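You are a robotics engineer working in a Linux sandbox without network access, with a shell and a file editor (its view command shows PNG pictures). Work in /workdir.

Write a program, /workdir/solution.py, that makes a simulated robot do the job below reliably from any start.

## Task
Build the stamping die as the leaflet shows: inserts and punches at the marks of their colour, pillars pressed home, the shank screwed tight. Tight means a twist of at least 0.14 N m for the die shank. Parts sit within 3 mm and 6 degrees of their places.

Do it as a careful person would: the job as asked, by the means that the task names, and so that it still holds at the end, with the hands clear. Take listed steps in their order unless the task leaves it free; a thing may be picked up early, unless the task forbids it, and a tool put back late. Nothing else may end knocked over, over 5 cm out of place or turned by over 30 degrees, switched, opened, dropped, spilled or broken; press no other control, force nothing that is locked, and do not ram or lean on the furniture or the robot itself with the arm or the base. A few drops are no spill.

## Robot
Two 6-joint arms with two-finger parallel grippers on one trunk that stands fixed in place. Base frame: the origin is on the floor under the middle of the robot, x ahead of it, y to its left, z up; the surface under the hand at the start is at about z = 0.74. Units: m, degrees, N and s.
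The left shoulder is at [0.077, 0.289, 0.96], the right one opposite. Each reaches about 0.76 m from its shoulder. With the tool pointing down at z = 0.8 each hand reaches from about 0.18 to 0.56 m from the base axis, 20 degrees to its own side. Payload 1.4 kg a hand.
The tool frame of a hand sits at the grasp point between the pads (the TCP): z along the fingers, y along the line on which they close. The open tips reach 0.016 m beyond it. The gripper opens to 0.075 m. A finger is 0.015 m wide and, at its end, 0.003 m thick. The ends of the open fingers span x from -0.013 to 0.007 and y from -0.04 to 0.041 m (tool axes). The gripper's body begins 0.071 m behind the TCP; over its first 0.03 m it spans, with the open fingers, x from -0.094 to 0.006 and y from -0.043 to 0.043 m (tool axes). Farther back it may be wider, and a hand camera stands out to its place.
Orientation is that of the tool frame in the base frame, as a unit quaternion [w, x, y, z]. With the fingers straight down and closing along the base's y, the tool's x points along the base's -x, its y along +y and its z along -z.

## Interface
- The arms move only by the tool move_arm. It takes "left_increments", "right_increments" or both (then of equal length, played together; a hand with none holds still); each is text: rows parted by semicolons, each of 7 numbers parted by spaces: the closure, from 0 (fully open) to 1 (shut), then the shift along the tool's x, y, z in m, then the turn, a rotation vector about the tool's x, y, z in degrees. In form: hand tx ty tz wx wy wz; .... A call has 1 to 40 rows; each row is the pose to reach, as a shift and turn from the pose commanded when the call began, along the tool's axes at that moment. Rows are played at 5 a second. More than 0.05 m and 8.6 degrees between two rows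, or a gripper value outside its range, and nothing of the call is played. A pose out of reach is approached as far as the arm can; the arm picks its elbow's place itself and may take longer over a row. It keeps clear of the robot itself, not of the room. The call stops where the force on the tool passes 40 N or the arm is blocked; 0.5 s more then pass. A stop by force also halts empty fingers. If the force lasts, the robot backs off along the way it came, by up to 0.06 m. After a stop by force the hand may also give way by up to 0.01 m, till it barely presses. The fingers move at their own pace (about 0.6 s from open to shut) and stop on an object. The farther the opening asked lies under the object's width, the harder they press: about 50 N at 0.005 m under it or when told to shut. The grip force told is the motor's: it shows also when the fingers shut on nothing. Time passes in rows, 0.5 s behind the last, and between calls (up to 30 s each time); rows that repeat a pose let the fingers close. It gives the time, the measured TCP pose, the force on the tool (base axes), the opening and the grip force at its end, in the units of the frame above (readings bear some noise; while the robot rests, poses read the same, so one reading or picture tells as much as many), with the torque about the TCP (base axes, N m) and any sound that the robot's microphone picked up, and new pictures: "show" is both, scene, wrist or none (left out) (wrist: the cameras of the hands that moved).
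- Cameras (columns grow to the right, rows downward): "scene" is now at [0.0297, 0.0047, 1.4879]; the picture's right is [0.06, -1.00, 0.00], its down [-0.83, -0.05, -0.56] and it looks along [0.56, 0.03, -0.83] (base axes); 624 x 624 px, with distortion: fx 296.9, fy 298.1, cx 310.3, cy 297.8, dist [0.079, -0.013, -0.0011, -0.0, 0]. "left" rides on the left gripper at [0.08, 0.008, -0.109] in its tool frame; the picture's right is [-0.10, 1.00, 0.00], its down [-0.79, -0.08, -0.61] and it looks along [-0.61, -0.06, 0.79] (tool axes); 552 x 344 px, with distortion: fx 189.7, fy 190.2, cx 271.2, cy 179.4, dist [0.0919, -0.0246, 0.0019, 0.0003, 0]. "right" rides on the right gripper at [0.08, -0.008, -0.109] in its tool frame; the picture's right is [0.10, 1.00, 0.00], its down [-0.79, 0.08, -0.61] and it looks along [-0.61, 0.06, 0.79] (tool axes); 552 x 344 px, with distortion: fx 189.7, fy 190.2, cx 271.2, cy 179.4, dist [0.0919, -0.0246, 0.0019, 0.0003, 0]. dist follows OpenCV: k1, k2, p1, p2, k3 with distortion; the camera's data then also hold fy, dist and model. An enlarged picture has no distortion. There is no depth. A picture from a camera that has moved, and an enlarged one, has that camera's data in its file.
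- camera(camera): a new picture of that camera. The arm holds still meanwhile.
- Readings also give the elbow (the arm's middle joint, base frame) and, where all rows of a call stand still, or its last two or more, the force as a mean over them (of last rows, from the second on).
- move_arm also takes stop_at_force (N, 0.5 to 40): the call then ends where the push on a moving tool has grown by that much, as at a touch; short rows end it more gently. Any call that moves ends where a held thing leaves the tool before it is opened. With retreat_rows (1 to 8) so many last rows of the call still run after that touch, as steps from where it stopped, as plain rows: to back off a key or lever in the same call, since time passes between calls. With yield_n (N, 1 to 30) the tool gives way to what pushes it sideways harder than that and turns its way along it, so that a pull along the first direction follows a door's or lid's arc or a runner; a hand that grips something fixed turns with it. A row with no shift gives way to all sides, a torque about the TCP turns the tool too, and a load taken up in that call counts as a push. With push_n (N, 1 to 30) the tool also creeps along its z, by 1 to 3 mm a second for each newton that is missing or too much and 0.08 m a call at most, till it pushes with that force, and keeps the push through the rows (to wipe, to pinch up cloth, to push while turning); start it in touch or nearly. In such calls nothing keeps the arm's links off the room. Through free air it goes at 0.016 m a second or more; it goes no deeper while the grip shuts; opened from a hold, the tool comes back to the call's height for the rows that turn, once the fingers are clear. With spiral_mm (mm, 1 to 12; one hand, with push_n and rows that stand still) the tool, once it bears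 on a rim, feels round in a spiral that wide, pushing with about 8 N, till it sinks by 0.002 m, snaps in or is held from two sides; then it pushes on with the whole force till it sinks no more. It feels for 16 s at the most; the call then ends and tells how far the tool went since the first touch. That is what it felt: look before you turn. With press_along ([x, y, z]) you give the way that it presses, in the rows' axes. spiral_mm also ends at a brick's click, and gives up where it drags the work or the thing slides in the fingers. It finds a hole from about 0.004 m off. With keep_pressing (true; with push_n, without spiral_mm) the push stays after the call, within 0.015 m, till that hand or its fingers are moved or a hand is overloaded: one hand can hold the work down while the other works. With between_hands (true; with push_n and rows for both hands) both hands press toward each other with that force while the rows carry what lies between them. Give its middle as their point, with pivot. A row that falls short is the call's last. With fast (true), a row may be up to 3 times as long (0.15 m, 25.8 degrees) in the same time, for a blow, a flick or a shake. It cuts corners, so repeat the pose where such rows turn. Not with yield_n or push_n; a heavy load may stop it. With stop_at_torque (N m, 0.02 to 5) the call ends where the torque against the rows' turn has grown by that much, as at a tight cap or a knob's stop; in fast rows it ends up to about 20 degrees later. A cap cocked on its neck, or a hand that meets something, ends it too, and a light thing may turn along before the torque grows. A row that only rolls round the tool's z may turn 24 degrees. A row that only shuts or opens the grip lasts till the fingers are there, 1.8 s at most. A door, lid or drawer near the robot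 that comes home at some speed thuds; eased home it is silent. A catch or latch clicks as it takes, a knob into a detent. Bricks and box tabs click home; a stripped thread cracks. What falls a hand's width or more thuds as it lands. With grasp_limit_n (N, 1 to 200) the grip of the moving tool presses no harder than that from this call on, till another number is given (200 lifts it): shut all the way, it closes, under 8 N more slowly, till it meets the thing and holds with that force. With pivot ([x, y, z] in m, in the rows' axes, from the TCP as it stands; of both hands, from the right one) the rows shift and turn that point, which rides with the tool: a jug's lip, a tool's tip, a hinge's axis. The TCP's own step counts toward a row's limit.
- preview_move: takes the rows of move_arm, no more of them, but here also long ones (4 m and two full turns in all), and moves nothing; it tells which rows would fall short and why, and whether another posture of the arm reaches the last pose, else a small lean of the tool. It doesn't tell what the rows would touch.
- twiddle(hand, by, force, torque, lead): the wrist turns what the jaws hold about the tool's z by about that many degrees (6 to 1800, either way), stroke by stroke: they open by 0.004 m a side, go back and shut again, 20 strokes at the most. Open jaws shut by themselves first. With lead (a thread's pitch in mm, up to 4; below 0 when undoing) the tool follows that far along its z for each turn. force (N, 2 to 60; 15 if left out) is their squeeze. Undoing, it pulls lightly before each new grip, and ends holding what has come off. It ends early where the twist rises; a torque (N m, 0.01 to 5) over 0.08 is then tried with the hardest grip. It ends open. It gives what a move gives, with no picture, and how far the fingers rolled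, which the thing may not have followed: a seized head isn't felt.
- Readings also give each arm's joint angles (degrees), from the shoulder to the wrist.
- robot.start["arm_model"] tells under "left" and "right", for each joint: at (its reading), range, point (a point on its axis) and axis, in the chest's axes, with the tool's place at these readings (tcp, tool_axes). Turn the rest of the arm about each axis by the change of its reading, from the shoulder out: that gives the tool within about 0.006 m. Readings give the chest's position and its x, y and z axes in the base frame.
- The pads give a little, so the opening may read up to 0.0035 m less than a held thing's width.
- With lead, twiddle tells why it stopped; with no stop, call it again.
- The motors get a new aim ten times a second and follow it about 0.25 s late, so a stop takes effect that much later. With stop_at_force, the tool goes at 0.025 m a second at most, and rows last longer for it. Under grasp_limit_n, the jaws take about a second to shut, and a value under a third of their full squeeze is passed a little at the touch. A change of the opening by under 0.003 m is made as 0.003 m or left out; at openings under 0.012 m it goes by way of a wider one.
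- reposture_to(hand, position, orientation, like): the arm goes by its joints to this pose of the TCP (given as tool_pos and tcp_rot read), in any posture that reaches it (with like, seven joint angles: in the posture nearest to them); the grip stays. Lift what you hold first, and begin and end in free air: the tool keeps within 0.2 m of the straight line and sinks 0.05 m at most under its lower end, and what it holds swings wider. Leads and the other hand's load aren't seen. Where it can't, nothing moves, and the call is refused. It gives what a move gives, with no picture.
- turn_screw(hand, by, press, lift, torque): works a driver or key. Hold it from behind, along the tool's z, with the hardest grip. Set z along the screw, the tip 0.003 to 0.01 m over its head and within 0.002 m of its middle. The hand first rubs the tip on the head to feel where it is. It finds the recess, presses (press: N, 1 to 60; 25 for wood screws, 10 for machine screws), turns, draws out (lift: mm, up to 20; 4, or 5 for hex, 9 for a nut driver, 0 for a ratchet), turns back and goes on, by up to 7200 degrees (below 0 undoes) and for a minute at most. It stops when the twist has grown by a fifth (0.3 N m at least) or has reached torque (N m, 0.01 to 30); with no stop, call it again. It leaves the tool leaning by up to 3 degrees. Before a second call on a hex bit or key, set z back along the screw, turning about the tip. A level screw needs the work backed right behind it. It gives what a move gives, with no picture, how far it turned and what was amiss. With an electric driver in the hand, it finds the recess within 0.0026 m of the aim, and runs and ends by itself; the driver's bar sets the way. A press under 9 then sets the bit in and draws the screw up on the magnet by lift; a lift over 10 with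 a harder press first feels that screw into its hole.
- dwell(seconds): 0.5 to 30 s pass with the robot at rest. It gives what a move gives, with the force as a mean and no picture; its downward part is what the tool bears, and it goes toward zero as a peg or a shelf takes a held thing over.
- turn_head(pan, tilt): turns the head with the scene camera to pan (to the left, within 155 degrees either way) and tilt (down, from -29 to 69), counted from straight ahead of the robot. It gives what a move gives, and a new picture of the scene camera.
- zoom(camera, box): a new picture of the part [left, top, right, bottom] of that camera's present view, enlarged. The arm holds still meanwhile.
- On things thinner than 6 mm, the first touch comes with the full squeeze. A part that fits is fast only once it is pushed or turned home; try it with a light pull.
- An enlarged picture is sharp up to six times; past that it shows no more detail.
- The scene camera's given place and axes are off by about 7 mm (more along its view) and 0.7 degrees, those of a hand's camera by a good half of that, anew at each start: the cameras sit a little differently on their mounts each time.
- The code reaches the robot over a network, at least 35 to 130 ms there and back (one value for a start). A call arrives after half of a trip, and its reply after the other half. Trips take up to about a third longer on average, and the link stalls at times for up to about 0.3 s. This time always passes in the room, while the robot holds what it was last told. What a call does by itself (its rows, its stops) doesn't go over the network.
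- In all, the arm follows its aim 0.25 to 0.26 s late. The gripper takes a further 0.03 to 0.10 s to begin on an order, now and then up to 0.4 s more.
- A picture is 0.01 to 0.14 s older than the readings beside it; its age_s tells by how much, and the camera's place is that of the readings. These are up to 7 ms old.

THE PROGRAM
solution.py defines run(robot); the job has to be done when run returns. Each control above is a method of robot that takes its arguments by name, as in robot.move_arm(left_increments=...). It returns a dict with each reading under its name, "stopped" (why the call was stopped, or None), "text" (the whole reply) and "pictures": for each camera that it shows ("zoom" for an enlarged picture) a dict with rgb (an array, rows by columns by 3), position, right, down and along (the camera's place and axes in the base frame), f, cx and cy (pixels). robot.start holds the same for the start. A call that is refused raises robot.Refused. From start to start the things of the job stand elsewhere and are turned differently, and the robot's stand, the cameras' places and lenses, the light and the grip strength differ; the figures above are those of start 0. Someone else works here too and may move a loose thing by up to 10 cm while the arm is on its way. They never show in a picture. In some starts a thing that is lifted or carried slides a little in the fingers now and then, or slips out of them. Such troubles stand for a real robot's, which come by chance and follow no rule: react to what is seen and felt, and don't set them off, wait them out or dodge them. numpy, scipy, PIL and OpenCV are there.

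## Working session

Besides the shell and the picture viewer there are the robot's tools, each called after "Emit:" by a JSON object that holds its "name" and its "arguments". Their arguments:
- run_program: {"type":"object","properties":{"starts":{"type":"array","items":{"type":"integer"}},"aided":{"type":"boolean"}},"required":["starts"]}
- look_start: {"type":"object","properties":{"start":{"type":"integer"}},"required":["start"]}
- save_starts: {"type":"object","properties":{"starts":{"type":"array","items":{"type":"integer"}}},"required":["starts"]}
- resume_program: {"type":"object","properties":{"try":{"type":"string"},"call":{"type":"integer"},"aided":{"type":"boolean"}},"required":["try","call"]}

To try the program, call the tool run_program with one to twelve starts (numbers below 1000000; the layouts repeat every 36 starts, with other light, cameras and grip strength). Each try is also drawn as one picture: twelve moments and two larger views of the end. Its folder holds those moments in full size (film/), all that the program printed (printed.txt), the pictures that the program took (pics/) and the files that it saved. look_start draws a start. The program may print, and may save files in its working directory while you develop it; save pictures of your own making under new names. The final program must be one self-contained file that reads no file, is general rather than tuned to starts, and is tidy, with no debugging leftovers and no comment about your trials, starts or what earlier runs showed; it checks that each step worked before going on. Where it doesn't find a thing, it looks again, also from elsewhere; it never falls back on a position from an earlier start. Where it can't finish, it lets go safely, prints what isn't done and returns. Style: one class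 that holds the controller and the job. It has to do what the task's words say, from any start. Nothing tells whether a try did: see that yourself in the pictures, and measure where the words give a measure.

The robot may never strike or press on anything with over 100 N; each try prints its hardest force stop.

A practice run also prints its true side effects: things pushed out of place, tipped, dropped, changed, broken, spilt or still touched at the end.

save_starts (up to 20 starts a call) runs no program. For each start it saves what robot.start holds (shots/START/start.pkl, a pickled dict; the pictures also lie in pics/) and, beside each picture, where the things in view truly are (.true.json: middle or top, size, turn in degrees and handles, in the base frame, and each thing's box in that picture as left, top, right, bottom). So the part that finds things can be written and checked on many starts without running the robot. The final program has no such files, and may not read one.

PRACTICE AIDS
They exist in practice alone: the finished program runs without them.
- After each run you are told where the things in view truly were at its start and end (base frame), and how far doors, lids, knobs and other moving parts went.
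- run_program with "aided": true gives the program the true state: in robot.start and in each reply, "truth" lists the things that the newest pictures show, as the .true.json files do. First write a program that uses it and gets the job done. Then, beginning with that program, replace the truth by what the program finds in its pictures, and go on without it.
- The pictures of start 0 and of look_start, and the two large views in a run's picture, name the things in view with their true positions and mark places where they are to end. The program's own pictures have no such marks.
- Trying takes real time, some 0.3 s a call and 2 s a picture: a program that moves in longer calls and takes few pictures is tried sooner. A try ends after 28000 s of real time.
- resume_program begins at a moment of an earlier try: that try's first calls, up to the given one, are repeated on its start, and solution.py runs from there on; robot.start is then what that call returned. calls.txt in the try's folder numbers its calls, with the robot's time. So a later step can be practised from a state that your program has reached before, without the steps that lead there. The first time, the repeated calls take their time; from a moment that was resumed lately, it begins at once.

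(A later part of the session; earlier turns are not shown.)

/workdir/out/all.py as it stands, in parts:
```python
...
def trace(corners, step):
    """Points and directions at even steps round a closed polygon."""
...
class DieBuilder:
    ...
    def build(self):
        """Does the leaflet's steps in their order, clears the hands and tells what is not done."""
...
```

Emit:
{"name": "run_program", "arguments": {"starts": [192,92,90,94,156,126,128,129]}}

```text
start 192: the program ran to its end; ended at 1256 s after 734 calls; force stops 0; side effects: none; picture: runs/061_start192/film.png
truly, at the start (base frame, m): die shoe middle [0.414, 0.11, 0.752], turned -89.0 degrees; strip guide middle [0.26, 0.232, 0.754], turned -129.0 degrees; die spring middle [0.264, 0.115, 0.756], turned 18.0 degrees; bronze bush middle [0.289, -0.047, 0.751], turned 55.0 degrees; strip guide middle [0.545, 0.322, 0.754], turned -126.0 degrees; die spring middle [0.327, 0.071, 0.756], turned -55.0 degrees; bronze bush middle [0.356, -0.28, 0.751], turned 111.0 degrees; pilot insert middle [0.239, -0.121, 0.752], turned -178.0 degrees; pilot punch middle [0.49, -0.232, 0.778], turned -90.0 degrees; slot insert middle [0.26, 0.024, 0.752], turned 49.0 degrees; slot punch middle [0.49, -0.149, 0.779], turned -90.0 degrees; form insert middle [0.415, -0.285, 0.752], turned 167.0 degrees; form punch middle [0.49, -0.274, 0.778], turned -90.0 degrees; parting insert middle [0.334, -0.128, 0.752], turned -125.0 degrees; parting punch middle [0.49, -0.19, 0.778], turned -90.0 degrees; stripper plate middle [0.234, 0.391, 0.745], turned -104.0 degrees
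truly, at the end (base frame, m): die shoe middle [0.353, 0.015, 0.752], turned -90.0 degrees; strip guide middle [0.33, 0.016, 0.762], turned 90.0 degrees; die spring middle [0.353, 0.081, 0.802], turned 57.0 degrees; bronze bush middle [0.353, 0.081, 0.829], turned 75.0 degrees; die spring middle [0.352, -0.05, 0.802], turned -27.0 degrees; bronze bush middle [0.352, -0.051, 0.829], turned 157.0 degrees; pilot insert middle [0.353, 0.054, 0.76], turned -90.0 degrees; pilot punch middle [0.352, 0.053, 0.81], turned -90.0 degrees; slot insert middle [0.352, 0.028, 0.76], turned 90.0 degrees; slot punch middle [0.352, 0.027, 0.81], turned -90.0 degrees; form insert middle [0.352, 0.002, 0.76], turned -90.0 degrees; form punch middle [0.352, 0.001, 0.81], turned -90.0 degrees; parting insert middle [0.352, -0.024, 0.76], turned -90.0 degrees; parting punch middle [0.352, -0.025, 0.81], turned -91.0 degrees; stripper plate middle [0.353, 0.015, 0.781], turned 90.0 degrees; punch plate middle [0.352, 0.015, 0.827], turned 90.0 degrees
The die is built.
[734 t1256 f430] real 1071 cpu 88

start 92: the program ran to its end; ended at 1550 s after 841 calls; force stops 0; side effects: none; picture: runs/061_start92/film.png
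truly, at the start (base frame, m): die shoe middle [0.416, 0.225, 0.752], turned -91.0 degrees; strip guide middle [0.514, 0.15, 0.754], turned -69.0 degrees; die spring middle [0.295, -0.151, 0.756], turned 13.0 degrees; bronze bush middle [0.355, -0.102, 0.751], turned -167.0 degrees; strip guide middle [0.254, 0.202, 0.754], turned 161.0 degrees; die spring middle [0.329, 0.052, 0.756], turned 1.0 degrees; bronze bush middle [0.36, -0.155, 0.751], turned -23.0 degrees; pilot insert middle [0.555, -0.112, 0.752], turned 21.0 degrees; pilot punch middle [0.49, -0.182, 0.778], turned -90.0 degrees; slot insert middle [0.233, 0.05, 0.752], turned 112.0 degrees; slot punch middle [0.49, -0.099, 0.779], turned -90.0 degrees; form insert middle [0.371, -0.272, 0.752], turned -42.0 degrees; form punch middle [0.49, -0.224, 0.778], turned -90.0 degrees; parting insert middle [0.275, -0.058, 0.752], turned -97.0 degrees; parting punch middle [0.49, -0.14, 0.778], turned -90.0 degrees; stripper plate middle [0.268, 0.416, 0.745], turned -106.0 degrees
truly, at the end (base frame, m): die shoe middle [0.365, 0.001, 0.752], turned -91.0 degrees; strip guide middle [0.342, 0.002, 0.762], turned -91.0 degrees; die spring middle [0.363, -0.064, 0.802], turned -21.0 degrees; bronze bush middle [0.363, -0.064, 0.829], turned -176.0 degrees; strip guide middle [0.387, 0.0, 0.762], turned 89.0 degrees; die spring middle [0.366, 0.068, 0.802], turned 19.0 degrees; bronze bush middle [0.366, 0.068, 0.829], turned -2.0 degrees; pilot insert middle [0.365, 0.041, 0.76], turned 89.0 degrees; pilot punch middle [0.366, 0.04, 0.81], turned -91.0 degrees; slot insert middle [0.365, 0.015, 0.76], turned 89.0 degrees; slot punch middle [0.365, 0.014, 0.81], turned -91.0 degrees; form insert middle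 [0.364, -0.012, 0.76], turned 89.0 degrees; form punch middle [0.364, -0.012, 0.81], turned -91.0 degrees; parting insert middle [0.364, -0.038, 0.76], turned -91.0 degrees; parting punch middle [0.363, -0.038, 0.81], turned -91.0 degrees; stripper plate middle [0.365, 0.001, 0.781], turned 89.0 degrees
The die is built.
[841 t1550 f521] real 1162 cpu 107

start 90: the program ran to its end; ended at 1682 s after 952 calls; force stops 0; side effects: none; picture: runs/061_start90/film.png
truly, at the start (base frame, m): die shoe middle [0.472, 0.161, 0.752], turned -37.0 degrees; strip guide middle [0.557, 0.375, 0.754], turned 110.0 degrees; die spring middle [0.262, 0.054, 0.756], turned 73.0 degrees; bronze bush middle [0.51, -0.343, 0.751], turned 17.0 degrees; strip guide middle [0.281, 0.259, 0.754], turned -42.0 degrees; die spring middle [0.558, -0.117, 0.756], turned -77.0 degrees; bronze bush middle [0.266, 0.174, 0.751], turned 164.0 degrees; pilot insert middle [0.374, -0.144, 0.752], turned -8.0 degrees; pilot punch middle [0.49, -0.182, 0.778], turned -90.0 degrees; slot insert middle [0.313, 0.034, 0.752], turned 168.0 degrees; slot punch middle [0.49, -0.099, 0.779], turned -90.0 degrees; form insert middle [0.328, -0.166, 0.752], turned 48.0 degrees; form punch middle [0.49, -0.224, 0.778], turned -90.0 degrees; parting insert middle [0.337, -0.011, 0.752], turned -172.0 degrees; parting punch middle [0.49, -0.14, 0.778], turned -90.0 degrees; stripper plate middle [0.393, 0.597, 0.745], turned 164.0 degrees
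truly, at the end (base frame, m): die shoe middle [0.31, 0.037, 0.752], turned -36.0 degrees; strip guide middle [0.322, 0.055, 0.762], turned -36.0 degrees; die spring middle [0.256, 0.076, 0.802], turned 138.0 degrees; bronze bush middle [0.362, -0.003, 0.829], turned 65.0 degrees; strip guide middle [0.296, 0.019, 0.762], turned -36.0 degrees; die spring middle [0.362, -0.003, 0.802], turned -53.0 degrees; bronze bush middle [0.256, 0.076, 0.829], turned 133.0 degrees; pilot insert middle [0.278, 0.06, 0.76], turned -36.0 degrees; pilot punch middle [0.278, 0.06, 0.81], turned 144.0 degrees; slot insert middle [0.299, 0.045, 0.76], turned -37.0 degrees; slot punch middle [0.299, 0.044, 0.81], turned -36.0 degrees; form insert middle [0.32, 0.029, 0.76], turned 144.0 degrees; form punch middle [0.32, 0.029, 0.81], turned -35.0 degrees; parting insert middle [0.341, 0.013, 0.76], turned 144.0 degrees; parting punch middle [0.341, 0.013, 0.81], turned 142.0 degrees; stripper plate middle [0.31, 0.037, 0.781], turned 144.0 degrees
The die is built.
[952 t1682 f530] real 1268 cpu 104

start 94: the program ran to its end; ended at 1277 s after 727 calls; force stops 0; side effects: none; picture: runs/061_start94/film.png
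truly, at the start (base frame, m): die shoe middle [0.515, 0.057, 0.752], turned -92.0 degrees; strip guide middle [0.239, 0.407, 0.754], turned 53.0 degrees; die spring middle [0.352, -0.035, 0.756], turned -39.0 degrees; bronze bush middle [0.553, -0.087, 0.751], turned -175.0 degrees; strip guide middle [0.605, 0.384, 0.754], turned 60.0 degrees; die spring middle [0.414, -0.433, 0.756], turned 86.0 degrees; bronze bush middle [0.361, -0.201, 0.751], turned -8.0 degrees; pilot insert middle [0.24, -0.139, 0.752], turned -128.0 degrees; pilot punch middle [0.49, -0.282, 0.778], turned -90.0 degrees; slot insert middle [0.238, 0.035, 0.752], turned 64.0 degrees; slot punch middle [0.49, -0.199, 0.779], turned -90.0 degrees; form insert middle [0.355, -0.325, 0.752], turned 28.0 degrees; form punch middle [0.49, -0.324, 0.778], turned -90.0 degrees; parting insert middle [0.226, -0.028, 0.752], turned -169.0 degrees; parting punch middle [0.49, -0.24, 0.778], turned -90.0 degrees; stripper plate middle [0.249, 0.167, 0.745], turned -83.0 degrees
truly, at the end (base frame, m): die shoe middle [0.367, -0.009, 0.752], turned -91.0 degrees; strip guide middle [0.344, -0.008, 0.762], turned -92.0 degrees; die spring middle [0.368, 0.057, 0.802], turned 40.0 degrees; strip guide middle [0.389, -0.009, 0.762], turned -92.0 degrees; die spring middle [0.365, -0.075, 0.802], turned 129.0 degrees; bronze bush middle [0.368, 0.057, 0.829], turned 21.0 degrees; pilot insert middle [0.367, 0.03, 0.76], turned -91.0 degrees; pilot punch middle [0.367, 0.03, 0.81], turned -92.0 degrees; slot insert middle [0.367, 0.004, 0.76], turned 87.0 degrees; slot punch middle [0.367, 0.004, 0.81], turned -91.0 degrees; form insert middle [0.366, -0.022, 0.76], turned 89.0 degrees; form punch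 middle [0.366, -0.022, 0.81], turned 88.0 degrees; parting insert middle [0.366, -0.048, 0.76], turned -91.0 degrees; parting punch middle [0.366, -0.048, 0.81], turned -91.0 degrees; stripper plate middle [0.366, -0.009, 0.781], turned -91.0 degrees; punch plate middle [0.366, -0.009, 0.827], turned 88.0 degrees
The die is built.
[727 t1277 f466] real 1046 cpu 86

start 156: the program ran to its end; ended at 1250 s after 719 calls; force stops 0; side effects: none; picture: runs/061_start156/film.png
truly, at the start (base frame, m): die shoe middle [0.414, 0.11, 0.752], turned -89.0 degrees; strip guide middle [0.26, 0.232, 0.754], turned -129.0 degrees; die spring middle [0.264, 0.115, 0.756], turned 18.0 degrees; bronze bush middle [0.289, -0.047, 0.751], turned 55.0 degrees; strip guide middle [0.545, 0.322, 0.754], turned -126.0 degrees; die spring middle [0.327, 0.071, 0.756], turned -55.0 degrees; bronze bush middle [0.356, -0.28, 0.751], turned 111.0 degrees; pilot insert middle [0.239, -0.121, 0.752], turned -178.0 degrees; pilot punch middle [0.49, -0.232, 0.778], turned -90.0 degrees; slot insert middle [0.26, 0.024, 0.752], turned 49.0 degrees; slot punch middle [0.49, -0.149, 0.779], turned -90.0 degrees; form insert middle [0.415, -0.285, 0.752], turned 167.0 degrees; form punch middle [0.49, -0.274, 0.778], turned -90.0 degrees; parting insert middle [0.334, -0.128, 0.752], turned -125.0 degrees; parting punch middle [0.49, -0.19, 0.778], turned -90.0 degrees; stripper plate middle [0.234, 0.391, 0.745], turned -104.0 degrees
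truly, at the end (base frame, m): die shoe middle [0.351, 0.014, 0.752], turned -90.0 degrees; strip guide middle [0.329, 0.013, 0.762], turned 90.0 degrees; bronze bush middle [0.35, 0.079, 0.829], turned 56.0 degrees; strip guide middle [0.373, 0.014, 0.762], turned 90.0 degrees; die spring middle [0.35, -0.052, 0.802], turned -73.0 degrees; pilot punch middle [0.35, 0.052, 0.81], turned -90.0 degrees; slot punch middle [0.35, 0.026, 0.81], turned -90.0 degrees; form insert middle [0.35, 0.0, 0.76], turned -89.0 degrees; form punch middle [0.35, 0.0, 0.81], turned -88.0 degrees; parting insert middle [0.351, -0.025, 0.76], turned -89.0 degrees; parting punch middle [0.35, -0.026, 0.81], turned -90.0 degrees; stripper plate middle [0.351, 0.013, 0.781], turned 90.0 degrees; punch plate middle [0.35, 0.013, 0.827], turned 90.0 degrees; top plate middle [0.351, 0.014, 0.851], turned 90.0 degrees; guide pillar middle [0.35, 0.08, 0.806], turned -75.0 degrees; guide pillar middle [0.351, -0.052, 0.806], turned -60.0 degrees
The die is built.
[719 t1250 f429] real 1019 cpu 90

start 126: the program ran to its end; ended at 1507 s after 798 calls; force stops 0; side effects: none; picture: runs/061_start126/film.png
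truly, at the start (base frame, m): die shoe middle [0.472, 0.161, 0.752], turned -37.0 degrees; strip guide middle [0.557, 0.375, 0.754], turned 110.0 degrees; die spring middle [0.262, 0.054, 0.756], turned 73.0 degrees; bronze bush middle [0.51, -0.343, 0.751], turned 17.0 degrees; strip guide middle [0.281, 0.259, 0.754], turned -42.0 degrees; die spring middle [0.558, -0.117, 0.756], turned -77.0 degrees; bronze bush middle [0.266, 0.174, 0.751], turned 164.0 degrees; pilot insert middle [0.374, -0.144, 0.752], turned -8.0 degrees; pilot punch middle [0.49, -0.182, 0.778], turned -90.0 degrees; slot insert middle [0.313, 0.034, 0.752], turned 168.0 degrees; slot punch middle [0.49, -0.099, 0.779], turned -90.0 degrees; form insert middle [0.328, -0.166, 0.752], turned 48.0 degrees; form punch middle [0.49, -0.224, 0.778], turned -90.0 degrees; parting insert middle [0.337, -0.011, 0.752], turned -172.0 degrees; parting punch middle [0.49, -0.14, 0.778], turned -90.0 degrees; stripper plate middle [0.393, 0.597, 0.745], turned 164.0 degrees
truly, at the end (base frame, m): die shoe middle [0.32, 0.048, 0.752], turned -37.0 degrees; strip guide middle [0.333, 0.066, 0.762], turned -37.0 degrees; die spring middle [0.268, 0.087, 0.802], turned 83.0 degrees; bronze bush middle [0.373, 0.008, 0.829], turned 50.0 degrees; strip guide middle [0.307, 0.031, 0.762], turned -37.0 degrees; die spring middle [0.372, 0.008, 0.802], turned -45.0 degrees; bronze bush middle [0.267, 0.087, 0.829], turned 118.0 degrees; pilot insert middle [0.289, 0.071, 0.76], turned 143.0 degrees; pilot punch middle [0.289, 0.071, 0.81], turned 144.0 degrees; slot insert middle [0.31, 0.055, 0.76], turned 143.0 degrees; slot punch middle [0.309, 0.055, 0.81], turned 143.0 degrees; form insert middle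 [0.33, 0.04, 0.76], turned 144.0 degrees; form punch middle [0.33, 0.04, 0.81], turned 143.0 degrees; parting insert middle [0.351, 0.025, 0.76], turned -37.0 degrees; parting punch middle [0.351, 0.024, 0.81], turned -37.0 degrees; stripper plate middle [0.32, 0.048, 0.781], turned 143.0 degrees
The die is built.
[798 t1507 f465] real 1172 cpu 98

start 128: the program ran to its end; ended at 1443 s after 824 calls; force stops 0; side effects: none; picture: runs/061_start128/film.png
truly, at the start (base frame, m): die shoe middle [0.416, 0.225, 0.752], turned -91.0 degrees; strip guide middle [0.514, 0.15, 0.754], turned -69.0 degrees; die spring middle [0.295, -0.151, 0.756], turned 13.0 degrees; bronze bush middle [0.355, -0.102, 0.751], turned -167.0 degrees; strip guide middle [0.254, 0.202, 0.754], turned 161.0 degrees; die spring middle [0.329, 0.052, 0.756], turned 1.0 degrees; bronze bush middle [0.36, -0.155, 0.751], turned -23.0 degrees; pilot insert middle [0.555, -0.112, 0.752], turned 21.0 degrees; pilot punch middle [0.49, -0.182, 0.778], turned -90.0 degrees; slot insert middle [0.233, 0.05, 0.752], turned 112.0 degrees; slot punch middle [0.49, -0.099, 0.779], turned -90.0 degrees; form insert middle [0.371, -0.272, 0.752], turned -42.0 degrees; form punch middle [0.49, -0.224, 0.778], turned -90.0 degrees; parting insert middle [0.275, -0.058, 0.752], turned -97.0 degrees; parting punch middle [0.49, -0.14, 0.778], turned -90.0 degrees; stripper plate middle [0.268, 0.416, 0.745], turned -106.0 degrees
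truly, at the end (base frame, m): die shoe middle [0.36, -0.006, 0.752], turned -91.0 degrees; strip guide middle [0.337, -0.006, 0.762], turned -91.0 degrees; die spring middle [0.358, -0.072, 0.802], turned 41.0 degrees; bronze bush middle [0.358, -0.073, 0.829], turned -172.0 degrees; strip guide middle [0.382, -0.007, 0.762], turned 89.0 degrees; die spring middle [0.361, 0.06, 0.802], turned 15.0 degrees; bronze bush middle [0.361, 0.059, 0.829], turned -9.0 degrees; pilot punch middle [0.36, 0.032, 0.81], turned -91.0 degrees; slot insert middle [0.359, 0.007, 0.76], turned 89.0 degrees; form insert middle [0.359, -0.02, 0.76], turned 89.0 degrees; form punch middle [0.359, -0.02, 0.81], turned -91.0 degrees; parting insert middle [0.359, -0.045, 0.76], turned -91.0 degrees; stripper plate middle [0.36, -0.007, 0.781], turned 89.0 degrees; punch plate middle [0.359, -0.006, 0.827], turned -91.0 degrees; top plate middle [0.36, -0.007, 0.851], turned 88.0 degrees; guide pillar middle [0.361, 0.059, 0.806], turned -108.0 degrees
The die is built.
[824 t1443 f484] real 1127 cpu 91

start 129: the program ran to its end; ended at 1340 s after 742 calls; force stops 0; side effects: none; picture: runs/061_start129/film.png
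truly, at the start (base frame, m): die shoe middle [0.332, 0.074, 0.752], turned -61.0 degrees; strip guide middle [0.514, 0.241, 0.754], turned 78.0 degrees; die spring middle [0.333, -0.281, 0.756], turned 161.0 degrees; bronze bush middle [0.501, -0.053, 0.751], turned -161.0 degrees; strip guide middle [0.652, 0.479, 0.754], turned -66.0 degrees; die spring middle [0.514, 0.009, 0.756], turned 28.0 degrees; bronze bush middle [0.575, -0.106, 0.751], turned -11.0 degrees; pilot insert middle [0.398, -0.258, 0.752], turned -107.0 degrees; pilot punch middle [0.49, -0.282, 0.778], turned -90.0 degrees; slot insert middle [0.297, -0.164, 0.752], turned -88.0 degrees; slot punch middle [0.49, -0.199, 0.779], turned -90.0 degrees; form insert middle [0.398, -0.202, 0.752], turned 72.0 degrees; form punch middle [0.49, -0.324, 0.778], turned -90.0 degrees; parting insert middle [0.389, -0.127, 0.752], turned 67.0 degrees; parting punch middle [0.49, -0.24, 0.778], turned -90.0 degrees; stripper plate middle [0.267, 0.378, 0.745], turned -100.0 degrees
truly, at the end (base frame, m): die shoe middle [0.305, 0.043, 0.752], turned -62.0 degrees; strip guide middle [0.285, 0.033, 0.762], turned -62.0 degrees; die spring middle [0.336, -0.015, 0.802], turned -162.0 degrees; bronze bush middle [0.273, 0.101, 0.829], turned -132.0 degrees; strip guide middle [0.325, 0.054, 0.762], turned -62.0 degrees; die spring middle [0.273, 0.102, 0.802], turned 13.0 degrees; pilot insert middle [0.287, 0.077, 0.76], turned 118.0 degrees; pilot punch middle [0.286, 0.077, 0.81], turned -62.0 degrees; slot insert middle [0.298, 0.055, 0.76], turned -62.0 degrees; slot punch middle [0.299, 0.054, 0.81], turned -62.0 degrees; form insert middle [0.311, 0.031, 0.76], turned 118.0 degrees; form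 punch middle [0.311, 0.031, 0.81], turned 117.0 degrees; parting insert middle [0.323, 0.008, 0.76], turned 118.0 degrees; parting punch middle [0.323, 0.008, 0.81], turned -61.0 degrees; stripper plate middle [0.305, 0.043, 0.781], turned 118.0 degrees; punch plate middle [0.304, 0.043, 0.827], turned 118.0 degrees
The die is built.
[742 t1340 f488] real 1089 cpu 89
```

```bash
cd /workdir; for s in 192 92 90 94 156 126 128 129; do echo "== $s"; grep -E "TROUBLE|DROP|hunt|put_away|let_go|shove |turn_over|press .* False|seated .* False|enter .* None" runs/061_start$s/trace.txt | cut -c1-140 | head -24; done
```

```text
== 192
== 92
[266 t546 f273] DROP pillar lift
[266 t546 f273] TROUBLE injected drop.
[276 t560 f283] put_away right
[497 t956 f388] DROP red punch lift
[497 t956 f388] TROUBLE injected drop.
[508 t978 f407] hunt red punch racked [ 488. -180.  744.] 1 true []
[540 t1026 f415] TROUBLE stopped in row 6 (right hand): the held thing left the tool; the commanded pose is now the measured one.
[552 t1051 f434] hunt yellow punch racked [ 489. -100.  744.] 1 true []
[601 t1125 f449] DROP grey punch lift
[601 t1125 f449] TROUBLE injected drop.
[612 t1156 f468] hunt grey punch racked [ 489. -140.  744.] 1 true []
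[647 t1215 f481] TROUBLE stopped in row 24 (left hand): the held thing left the tool; the commanded pose is now the measured one.
[693 t1298 f498] DROP shank lift
[693 t1298 f498] TROUBLE injected drop.
[705 t1321 f508] hunt shank racked [ 488. -265.  764.] 1 true []
== 90
[275 t556 f281] DROP pillar lift
[275 t556 f281] TROUBLE injected drop.
[299 t587 f291] !! put_away the pillar is not in its hole of the rack
[299 t587 f291] TROUBLE the pillar is not in its hole of the rack.
[315 t609 f301] !! put_away the pillar is not in its hole of the rack
[315 t609 f301] TROUBLE the pillar is not in its hole of the rack.
[367 t672 f311] !! put_away the pillar is not in its hole of the rack
[367 t672 f311] TROUBLE the pillar is not in its hole of the rack.
[663 t1177 f438] DROP blue punch lift
[663 t1177 f438] TROUBLE injected drop.
[674 t1200 f457] hunt blue punch racked [ 489. -225.  744.] 1 true []
[709 t1258 f465] DROP grey punch lift
[709 t1258 f465] TROUBLE injected drop.
[720 t1288 f484] hunt grey punch racked [ 490. -141.  743.] 1 true []
[787 t1415 f506] DROP shank lift
[787 t1415 f506] TROUBLE injected drop.
[797 t1432 f516] put_away right
== 94
[152 t334 f221] TROUBLE the fingers missed the blue insert.
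== 156
[111 t259 f201] TROUBLE stopped in row 5 (right hand): the held thing left the tool; the commanded pose is now the measured one.
== 126
[200 t461 f235] TROUBLE the grey insert is not where it was.
== 128
[104 t265 f189] TROUBLE stopped in row 4 (right hand): the held thing left the tool; the commanded pose is now the measured one.
[357 t681 f333] enter pillar right None
== 129
[64 t183 f184] TROUBLE the red insert is not where it was.
[179 t366 f281] press guide False '' 4.0 [ 0.7 -2.1  9.9]
[187 t375 f285] press guide False '' 4.0 [ 0.  -1.4  6.4]
[195 t384 f289] press guide False '' 4.0 [ 0.4 -1.7  8.3]
[196 t386 f289] TROUBLE the guide does not go in.
[202 t397 f289] put_away left
```

```bash
cd /workdir; ALL=1 dev/tg 061_start129 164 225 190 | grep -v TROUBLE
```

```text
[165 t344 f275] travel [ 0.8 -0.9 -0.9] 
[166 t344 f277] find_closely guide [514.9 239.6 741.5] [0.87, 0.87]
[168 t347 f277] glide [-0.6 -0.9 -0.4] 50.6
[169 t348 f277] glide [-0.3 -0.3 0.3] 38.3
[170 t349 f277] grasp guide w 9.5
[171 t350 f277] glide [-0.3 1.5 -1.4] 48.8
[171 t350 f277] take guide left cost 0.58 tilt 5 open 28
[173 t359 f277] travel [ 1.1 0.1 -0.6] 
[174 t359 f280] see_grip [-0.9 -0. -1.5 0.1 -0.5 -0.1] s0.73 [-1.6 -0.4 -2.9 0.2 -1.1 -0.2] s0.79 [-1.6 -0.6 -6.4 0.1 -3.1 -0.4] s0.78
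[174 t359 f281] see_die [-1.2 0.3 0.5 0.2 0.1 -0.2] s0.69
[175 t361 f281] glide [-0.8 0.7 -1.6] 70.9
[176 t362 f281] glide [-0.5 0.2 -0.1] 67.4
[177 t363 f281] glide [-0.1 -1.2 6.6] C 60.1
[177 t363 f281] enter guide left [ 0. 0. -0.]
[178 t365 f281] glide [ 1.2 -1.2 10.6] C 59.1
[179 t366 f281] lean [-0. -0. -4.] [284. 33.1 798.4] [1.1, -0.1, 5.3]
[179 t366 f281] press guide False '' 4.0 [ 0.7 -2.1 9.9]
[180 t367 f281] glide [ 0.4 0.3 -0. ] C 80.5
[181 t368 f281] travel [ 0.7 -0.5 0.3] 
[182 t368 f284] see_grip [ 0.3 -0.1 1.5 -0. -1.4 -0.1] s0.74 [ 0.5 -0.2 -1.8 0.2 -3.7 -0.2] s0.79 [-0.3 -0.6 -2.9 -0. -6.8 -0.4] s0.72
[182 t368 f285] see_die [-0.3 0.8 0.9 0.1 0.1 0.2] s0.69
[183 t370 f285] glide [-1. 0.9 -0. ] 74.4
[184 t371 f285] glide [0.2 0.7 0.6] 70.0
[185 t372 f285] glide [-1.2 -0.6 2.9] C 58.3
[185 t372 f285] enter guide left [0. 0. 0.]
[186 t374 f285] glide [-1. -0.9 7.5] C 57.9
[187 t375 f285] lean [-0. -0. -4.] [284.6 33.9 796.8] [-0.2, -0.1, 4.2]
[187 t375 f285] press guide False '' 4.0 [ 0. -1.4 6.4]
[188 t376 f285] glide [ 1. -0.5 -0.9] C 81.5
[189 t378 f285] travel [ 1.7 -1. -0.6] 
[190 t378 f288] see_grip [ 0.4 0.2 -1.5 -0.4 1.8 0.1] s0.80 [-0.3 -0.3 -1.1 0.2 -3.8 -0.3] s0.70 [ 0.7 -0.5 -3.4 0.2 -7.2 -0.5] s0.72
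[190 t378 f289] see_die [-0.4 -0. 0.9 0.3 0.1 0.1] s0.67
[191 t379 f289] glide [ 0.6 -0.6 0.9] 73.7
[192 t380 f289] glide [-0.3 -0.2 0.5] 68.2
[193 t382 f289] glide [ 0.2 -0. 4.9] C 58.6
[193 t382 f289] enter guide left [-0. -0. 0.]
[194 t383 f289] glide [-0. -0.6 9.5] C 58.2
[195 t384 f289] lean [-0. -0. -4.] [284.3 34.2 797.1] [1.0, -2.8, 3.3]
[195 t384 f289] press guide False '' 4.0 [ 0.4 -1.7 8.3]
[196 t386 f289] glide [-0.7 -0.2 -0.8] C 79.9
[196 t386 f289] !! mount the guide does not go in
[197 t387 f289] glide [-1.2 0.1 -1. ] C 98.9
[197 t387 f289] landing guide [444. 200. 740.] [-12. 56. 71. 61. 3. -11.]
[198 t391 f289] travel [-0.7 0.8 -0.8] 
[199 t393 f289] glide [1.2 0.1 3.4] C 40.4
[200 t394 f289] lean [0. 0. 0.] [444.2 200.7 781.3] [-1.6, -0.1, -0.8]
[202 t397 f289] glide [ 0.6 -0. 0.3] 66.6
[202 t397 f289] put_away left
[203 t398 f289] glide [-0.6 0.5 0.2] C 86.7
[205 t406 f289] travel [ 0.4 -0.4 0.7] 
[205 t406 f289] free_hands
[208 t406 f299] review [] [] [ 2. -1.6 0.4 -0.2 0. -0. ] s0.72 10
[210 t416 f299] travel [ 0.7 -0.1 -0.7] 
[211 t416 f312] find_closely guide [445.5 199.2 739.7] [0.87, 0.87, 0.87, 0.86, 0.86, 0.52, 0.44, 0.63, 0.63, 0.58, 0.58, 0.58, 0.58]
[212 t419 f312] glide [-0.9 -0.8 0.5] 49.2
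[213 t421 f312] glide [-0.2 -1.3 0.7] 36.4
[214 t422 f312] glide [-0.8 0.9 -1.7] 34.0
[215 t423 f312] grasp guide w 9.5
[216 t424 f312] glide [-1.3 0.6 -1.4] 44.4
[216 t424 f312] take guide left cost 0.88 tilt 0 open 28
[217 t428 f312] travel [ 0.3 -0.7 0.1] 
[218 t428 f315] see_grip [-0.6 -0.2 -0.6 0.1 0.1 -0.1] s0.86 [-1.7 -0.3 -4.3 0.2 -1.4 -0.3] s0.83 [-2.6 -0.6 -7.4 -0.1 -3.5 -0.4] s0.79
[218 t428 f316] see_die [ 0.1 -0.4 0.1 0.2 -0. -0.2] s0.69
[219 t430 f316] glide [-0.3 -0.1 -0.5] 65.3
[220 t431 f316] glide [-0.8 0. -0. ] 60.8
[221 t432 f316] glide [ 0.5 -0.4 0.5] C 47.3
[221 t432 f316] enter guide left [ 0. -0. 0.]
[222 t434 f316] glide [ 0.6 -0.6 1.1] C 42.9
[223 t435 f316] lean [-0. -0. -4.] [283.6 33. 781.5] [0.4, 0.7, 3.7]
[223 t435 f316] press guide True '' 4.0 [ 0.7 -1.2 -0.3]
[224 t436 f316] lean [0. 0. 0.] [283.3 33.2 781.8] [0.1, 0.5, 0.0]
```

```bash
cd /workdir; ALL=1 dev/tg 061_start128 310 372 150 | grep -v TROUBLE | grep -v "glide.*[0-9]$" ; ALL=1 dev/tg 061_start128 316 340 100 | grep glide;  ALL=1 dev/tg 061_start94 144 162 150
```

```text
[357 t681 f333] enter pillar right None
[359 t684 f333] travel [-4. -7.4 -2.4] 
[360 t684 f338] see_grip [ 1.6 0.1 -0.2 0. 10.1 -0. ] s0.86 [-1.7 0. -4.9 0.1 10.4 -0. ] s0.86 [ 4. -0.1 2.5 -0.3 3. 0.1] s0.60 [ 1.8 -0.1 0.6 -0.4 2.
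[360 t684 f339] see_die [ 1.3 1.6 -2. 0.1 0. -0.2] s0.62
[366 t692 f339] enter pillar right [ 0. -0. -0.]
[368 t695 f339] lean [-0. -0. -9.] [360.5 61.9 843.3] [-1.0, 0.1, 11.9]
[369 t695 f339] TEXT move_arm heard: snap
[369 t696 f339] lean [ -0. -0. -18.] [358.6 59.4 840.2] [0.4, 0.8, 19.0]
[369 t696 f339] press pillar True 'snap' 18.0 [-4.3 -2. -2.5]
[370 t698 f339] lean [0. 0. 0.] [360.4 62.7 844.2] [-0.9, -1.1, 2.7]
[316 t634 f333] glide [ 1.2 2.8 -0.5] C 122.0
[317 t635 f333] glide [1. 2.8 0.8] 123.2
[318 t636 f333] glide [1.6 1.7 1.3] 123.7
[319 t637 f333] glide [0.9 2.2 0.5] 123.0
[320 t638 f333] glide [0.9 2.2 0.7] 123.2
[321 t639 f333] glide [1.6 1.8 0.5] 123.0
[322 t641 f333] glide [ 2.3 1.9 10.1] C 118.7
[323 t642 f333] glide [-1.4 2. -0.5] C 121.2
[324 t643 f333] glide [ 0.5 0.6 -0.5] 121.2
[325 t644 f333] glide [ 0.8 1. -0.6] 121.1
[326 t645 f333] glide [ 0.9 1.1 -0.6] 121.1
[327 t647 f333] glide [ 1.4 1.3 11. ] C 119.6
[328 t648 f333] glide [-1.9 -1.5 -2.4] C 120.2
[329 t649 f333] glide [-1.6 -1.1 -1.8] 120.8
[330 t650 f333] glide [-1.1 -1.5 -0.5] 122.1
[331 t651 f333] glide [-1.2 -1.6 -0.8] 121.8
[332 t652 f333] glide [-1.2 -1.2 -0.2] 122.4
[333 t653 f333] glide [-1.3 -1.2 -0.2] 122.4
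[334 t655 f333] glide [3. 2.4 9.6] C 118.2
[335 t656 f333] glide [3.5 4.6 0.1] C 121.2
[336 t657 f333] glide [3. 3.7 0.8] 122.0
[337 t658 f333] glide [3. 3.6 1.6] 122.8
[338 t659 f333] glide [2.5 3.3 2.1] 123.3
[339 t660 f333] glide [2.4 3.1 2.4] 123.5
[340 t661 f333] glide [ 1.9 2.4 -0.5] 120.6
[144 t322 f215] glide [1.4 0.8 1.4] 73.0
[146 t323 f216] see_die [-0.1 0. -0.6 0.1 0.2 0. ] s0.73
[146 t323 f217] seated yellow insert True [ 0.1 -0.2 0.6 0.1 0. -0. ] s0.71
[146 t323 f217] == STEP fit_part 1 True fail 0
[147 t329 f217] travel [-0.7 -0.5 0.8] 
[148 t329 f221] find_closely blue insert [ 356.6 -327.2 739.3] [0.86, 0.86, 0.86, 0.86]
[150 t331 f221] glide [-0.8 0.4 -0.2] 45.2
[151 t332 f221] glide [-0.3 -0.1 1. ] 32.3
[152 t334 f221] !! grasp the fingers missed the blue insert
[152 t334 f221] TROUBLE the fingers missed the blue insert.
[153 t334 f221] lean [0. 0. 0.] [ 353.1 -326.5 768.8] [-1.1, 0.1, 0.8]
[154 t336 f221] glide [ 1.5 -0.5 0.8] C 59.5
[156 t343 f221] travel [ 2. -0.1 2.5] 
[156 t343 f221] free_hands
[159 t343 f248] review [] [] [-2.4 -0.8 3. -0.2 -0.2 -0.1] s0.79 27
[161 t353 f248] travel [-0.1 0.5 -0.3] 
[162 t353 f265] find_closely blue insert [ 365.8 -409.7 738.2] [0.85, 0.85, 0.85, 0.85, 0.86, 0.46, 0.45, 0.46, 0.46, 0.51, 0.52, 0.52, 0.48, 0.42, 0.
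```

```bash
cd /workdir; ALL=1 dev/tg 061_start128 294 316 250; ALL=1 dev/tg 061_start128 357 376 250 | cut -c1-250
```

```text
[294 t604 f327] glide [-0.7 0.4 -0.2] 143.5
[295 t607 f327] glide [-0.5 2.1 1.3] 105.0
[296 t608 f327] glide [1.2 0.3 0.2] 104.0
[297 t609 f327] grasp pillar w 12.8
[298 t611 f327] glide [ 1.1 -0.9 1.4] 155.3
[298 t611 f327] take pillar right cost 0.36 tilt 20 open 32
[299 t614 f327] travel [ 0.8 -0.9 -1. ] 
[300 t614 f332] see_grip [-0.5 -0.5 -1.7 0.1 -1.1 -0.1] s0.81 [-3.6 -0.4 -6.1 0.2 -0.4 -0.1] s0.80 [-4.2 -0. -1.3 0.5 -2.7 -0.2] s0.62 [-6.1 -0.1 -3.2 0.4 -3.1 -0.1] s0.58 [-0.4 -0.4 0.5 0.2 -0.3 -0.1] s0.38
[300 t614 f333] see_die [ 0.3 -1.2 -1.2 0.3 0.1 -0.2] s0.65
[301 t616 f333] glide [-0.5 0.4 1.8] 129.4
[302 t617 f333] glide [-0.8 0.5 0.3] 122.9
[303 t618 f333] glide [ 2.2 0.6 11.2] C 119.8
[304 t619 f333] glide [-0.6 0.5 -1. ] C 121.7
[305 t621 f333] glide [ 2.7 0.8 11.4] C 120.0
[306 t622 f333] glide [-1.7 0.5 1.3] C 124.3
[307 t623 f333] glide [-0. 0.7 0.5] 123.4
[308 t625 f333] glide [ 3.5 4.3 10.9] C 119.5
[309 t626 f333] glide [ 1.2 1.8 -0.5] C 122.0
[310 t627 f333] glide [2.1 1.3 1.6] 124.1
[311 t628 f333] glide [0.5 2.4 1.3] 123.8
[312 t629 f333] glide [0.5 2.3 0.4] 122.9
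[313 t630 f333] glide [ 0.9 1.6 -0.3] 122.2
[314 t631 f333] glide [ 1.4 1.1 -0.6] 121.9
[315 t633 f333] glide [ 2. 4. 10.9] C 119.5
[316 t634 f333] glide [ 1.2 2.8 -0.5] C 122.0
[357 t681 f333] glide [ 0.7 -0.4 10.6] C 119.2
[357 t681 f333] enter pillar right None
[358 t683 f333] glide [-4. -7. -3.8] C 141.3
[359 t684 f333] travel [-4. -7.4 -2.4] 
[360 t684 f338] see_grip [ 1.6 0.1 -0.2 0. 10.1 -0. ] s0.86 [-1.7 0. -4.9 0.1 10.4 -0. ] s0.86 [ 4. -0.1 2.5 -0.3 3. 0.1] s0.60 [ 1.8 -0.1 0.6 -0.4 2.7 0.1] s0.61 [ 0.3 -0.1 0.2 -0.5 1.8 0.2] s0.57
[360 t684 f339] see_die [ 1.3 1.6 -2. 0.1 0. -0.2] s0.62
[361 t687 f339] glide [-3.3 -3.8 -1.9] 124.8
[362 t688 f339] glide [-3. -3.4 -1. ] 120.6
[363 t689 f339] glide [-1.1 -1.3 -0.9] 120.8
[364 t690 f339] glide [0.2 1.6 0.5] 122.2
[365 t691 f339] glide [ 0.8 -1. -1.1] 120.6
[366 t692 f339] glide [0. 2.4 1. ] C 108.7
[366 t692 f339] enter pillar right [ 0. -0. -0.]
[367 t694 f339] glide [0.1 2.1 3.1] C 105.8
[368 t695 f339] lean [-0. -0. -9.] [360.5 61.9 843.3] [-1.0, 0.1, 11.9]
[369 t695 f339] TEXT move_arm heard: snap
[369 t696 f339] lean [ -0. -0. -18.] [358.6 59.4 840.2] [0.4, 0.8, 19.0]
[369 t696 f339] press pillar True 'snap' 18.0 [-4.3 -2. -2.5]
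[370 t698 f339] lean [0. 0. 0.] [360.4 62.7 844.2] [-0.9, -1.1, 2.7]
[372 t702 f339] glide [ 0.6 -2.6 -1.7] 144.0
[374 t703 f340] see_die [-0.7 0.4 -2.4 0. 0.3 -0.1] s0.59
[374 t703 f341] seated pillar True [-0.3 -0.4 1.9 0.3 -0.1 -0. ] s0.81
[374 t703 f341] == STEP fit_part 6 True fail 0
[375 t708 f341] travel [ 1.2 -1.5 1. ] 
[376 t708 f342] find_closely pillar [489.8 -55.7 746.1] [0.76]
```

```bash
cd /workdir; cat > dev/cfg.py <<'E'
def main(b):
    b.build()
E
cat > dev/sx <<'E'
#!/bin/bash
for d in /workdir/runs/$1_*; do echo "== ${d##*/}"; grep -E "TROUBLE|DROP|hunt|put_away|let_go|shove |turn_over|press .* False|seated .* False|enter .* None" $d/trace.txt | sed 's/stopped in row [0-9]* //; s/; the commanded.*//' | cut -c1-130 | head -${2:-14}; done
E
chmod +x dev/sx
```

```text
(no output)
```

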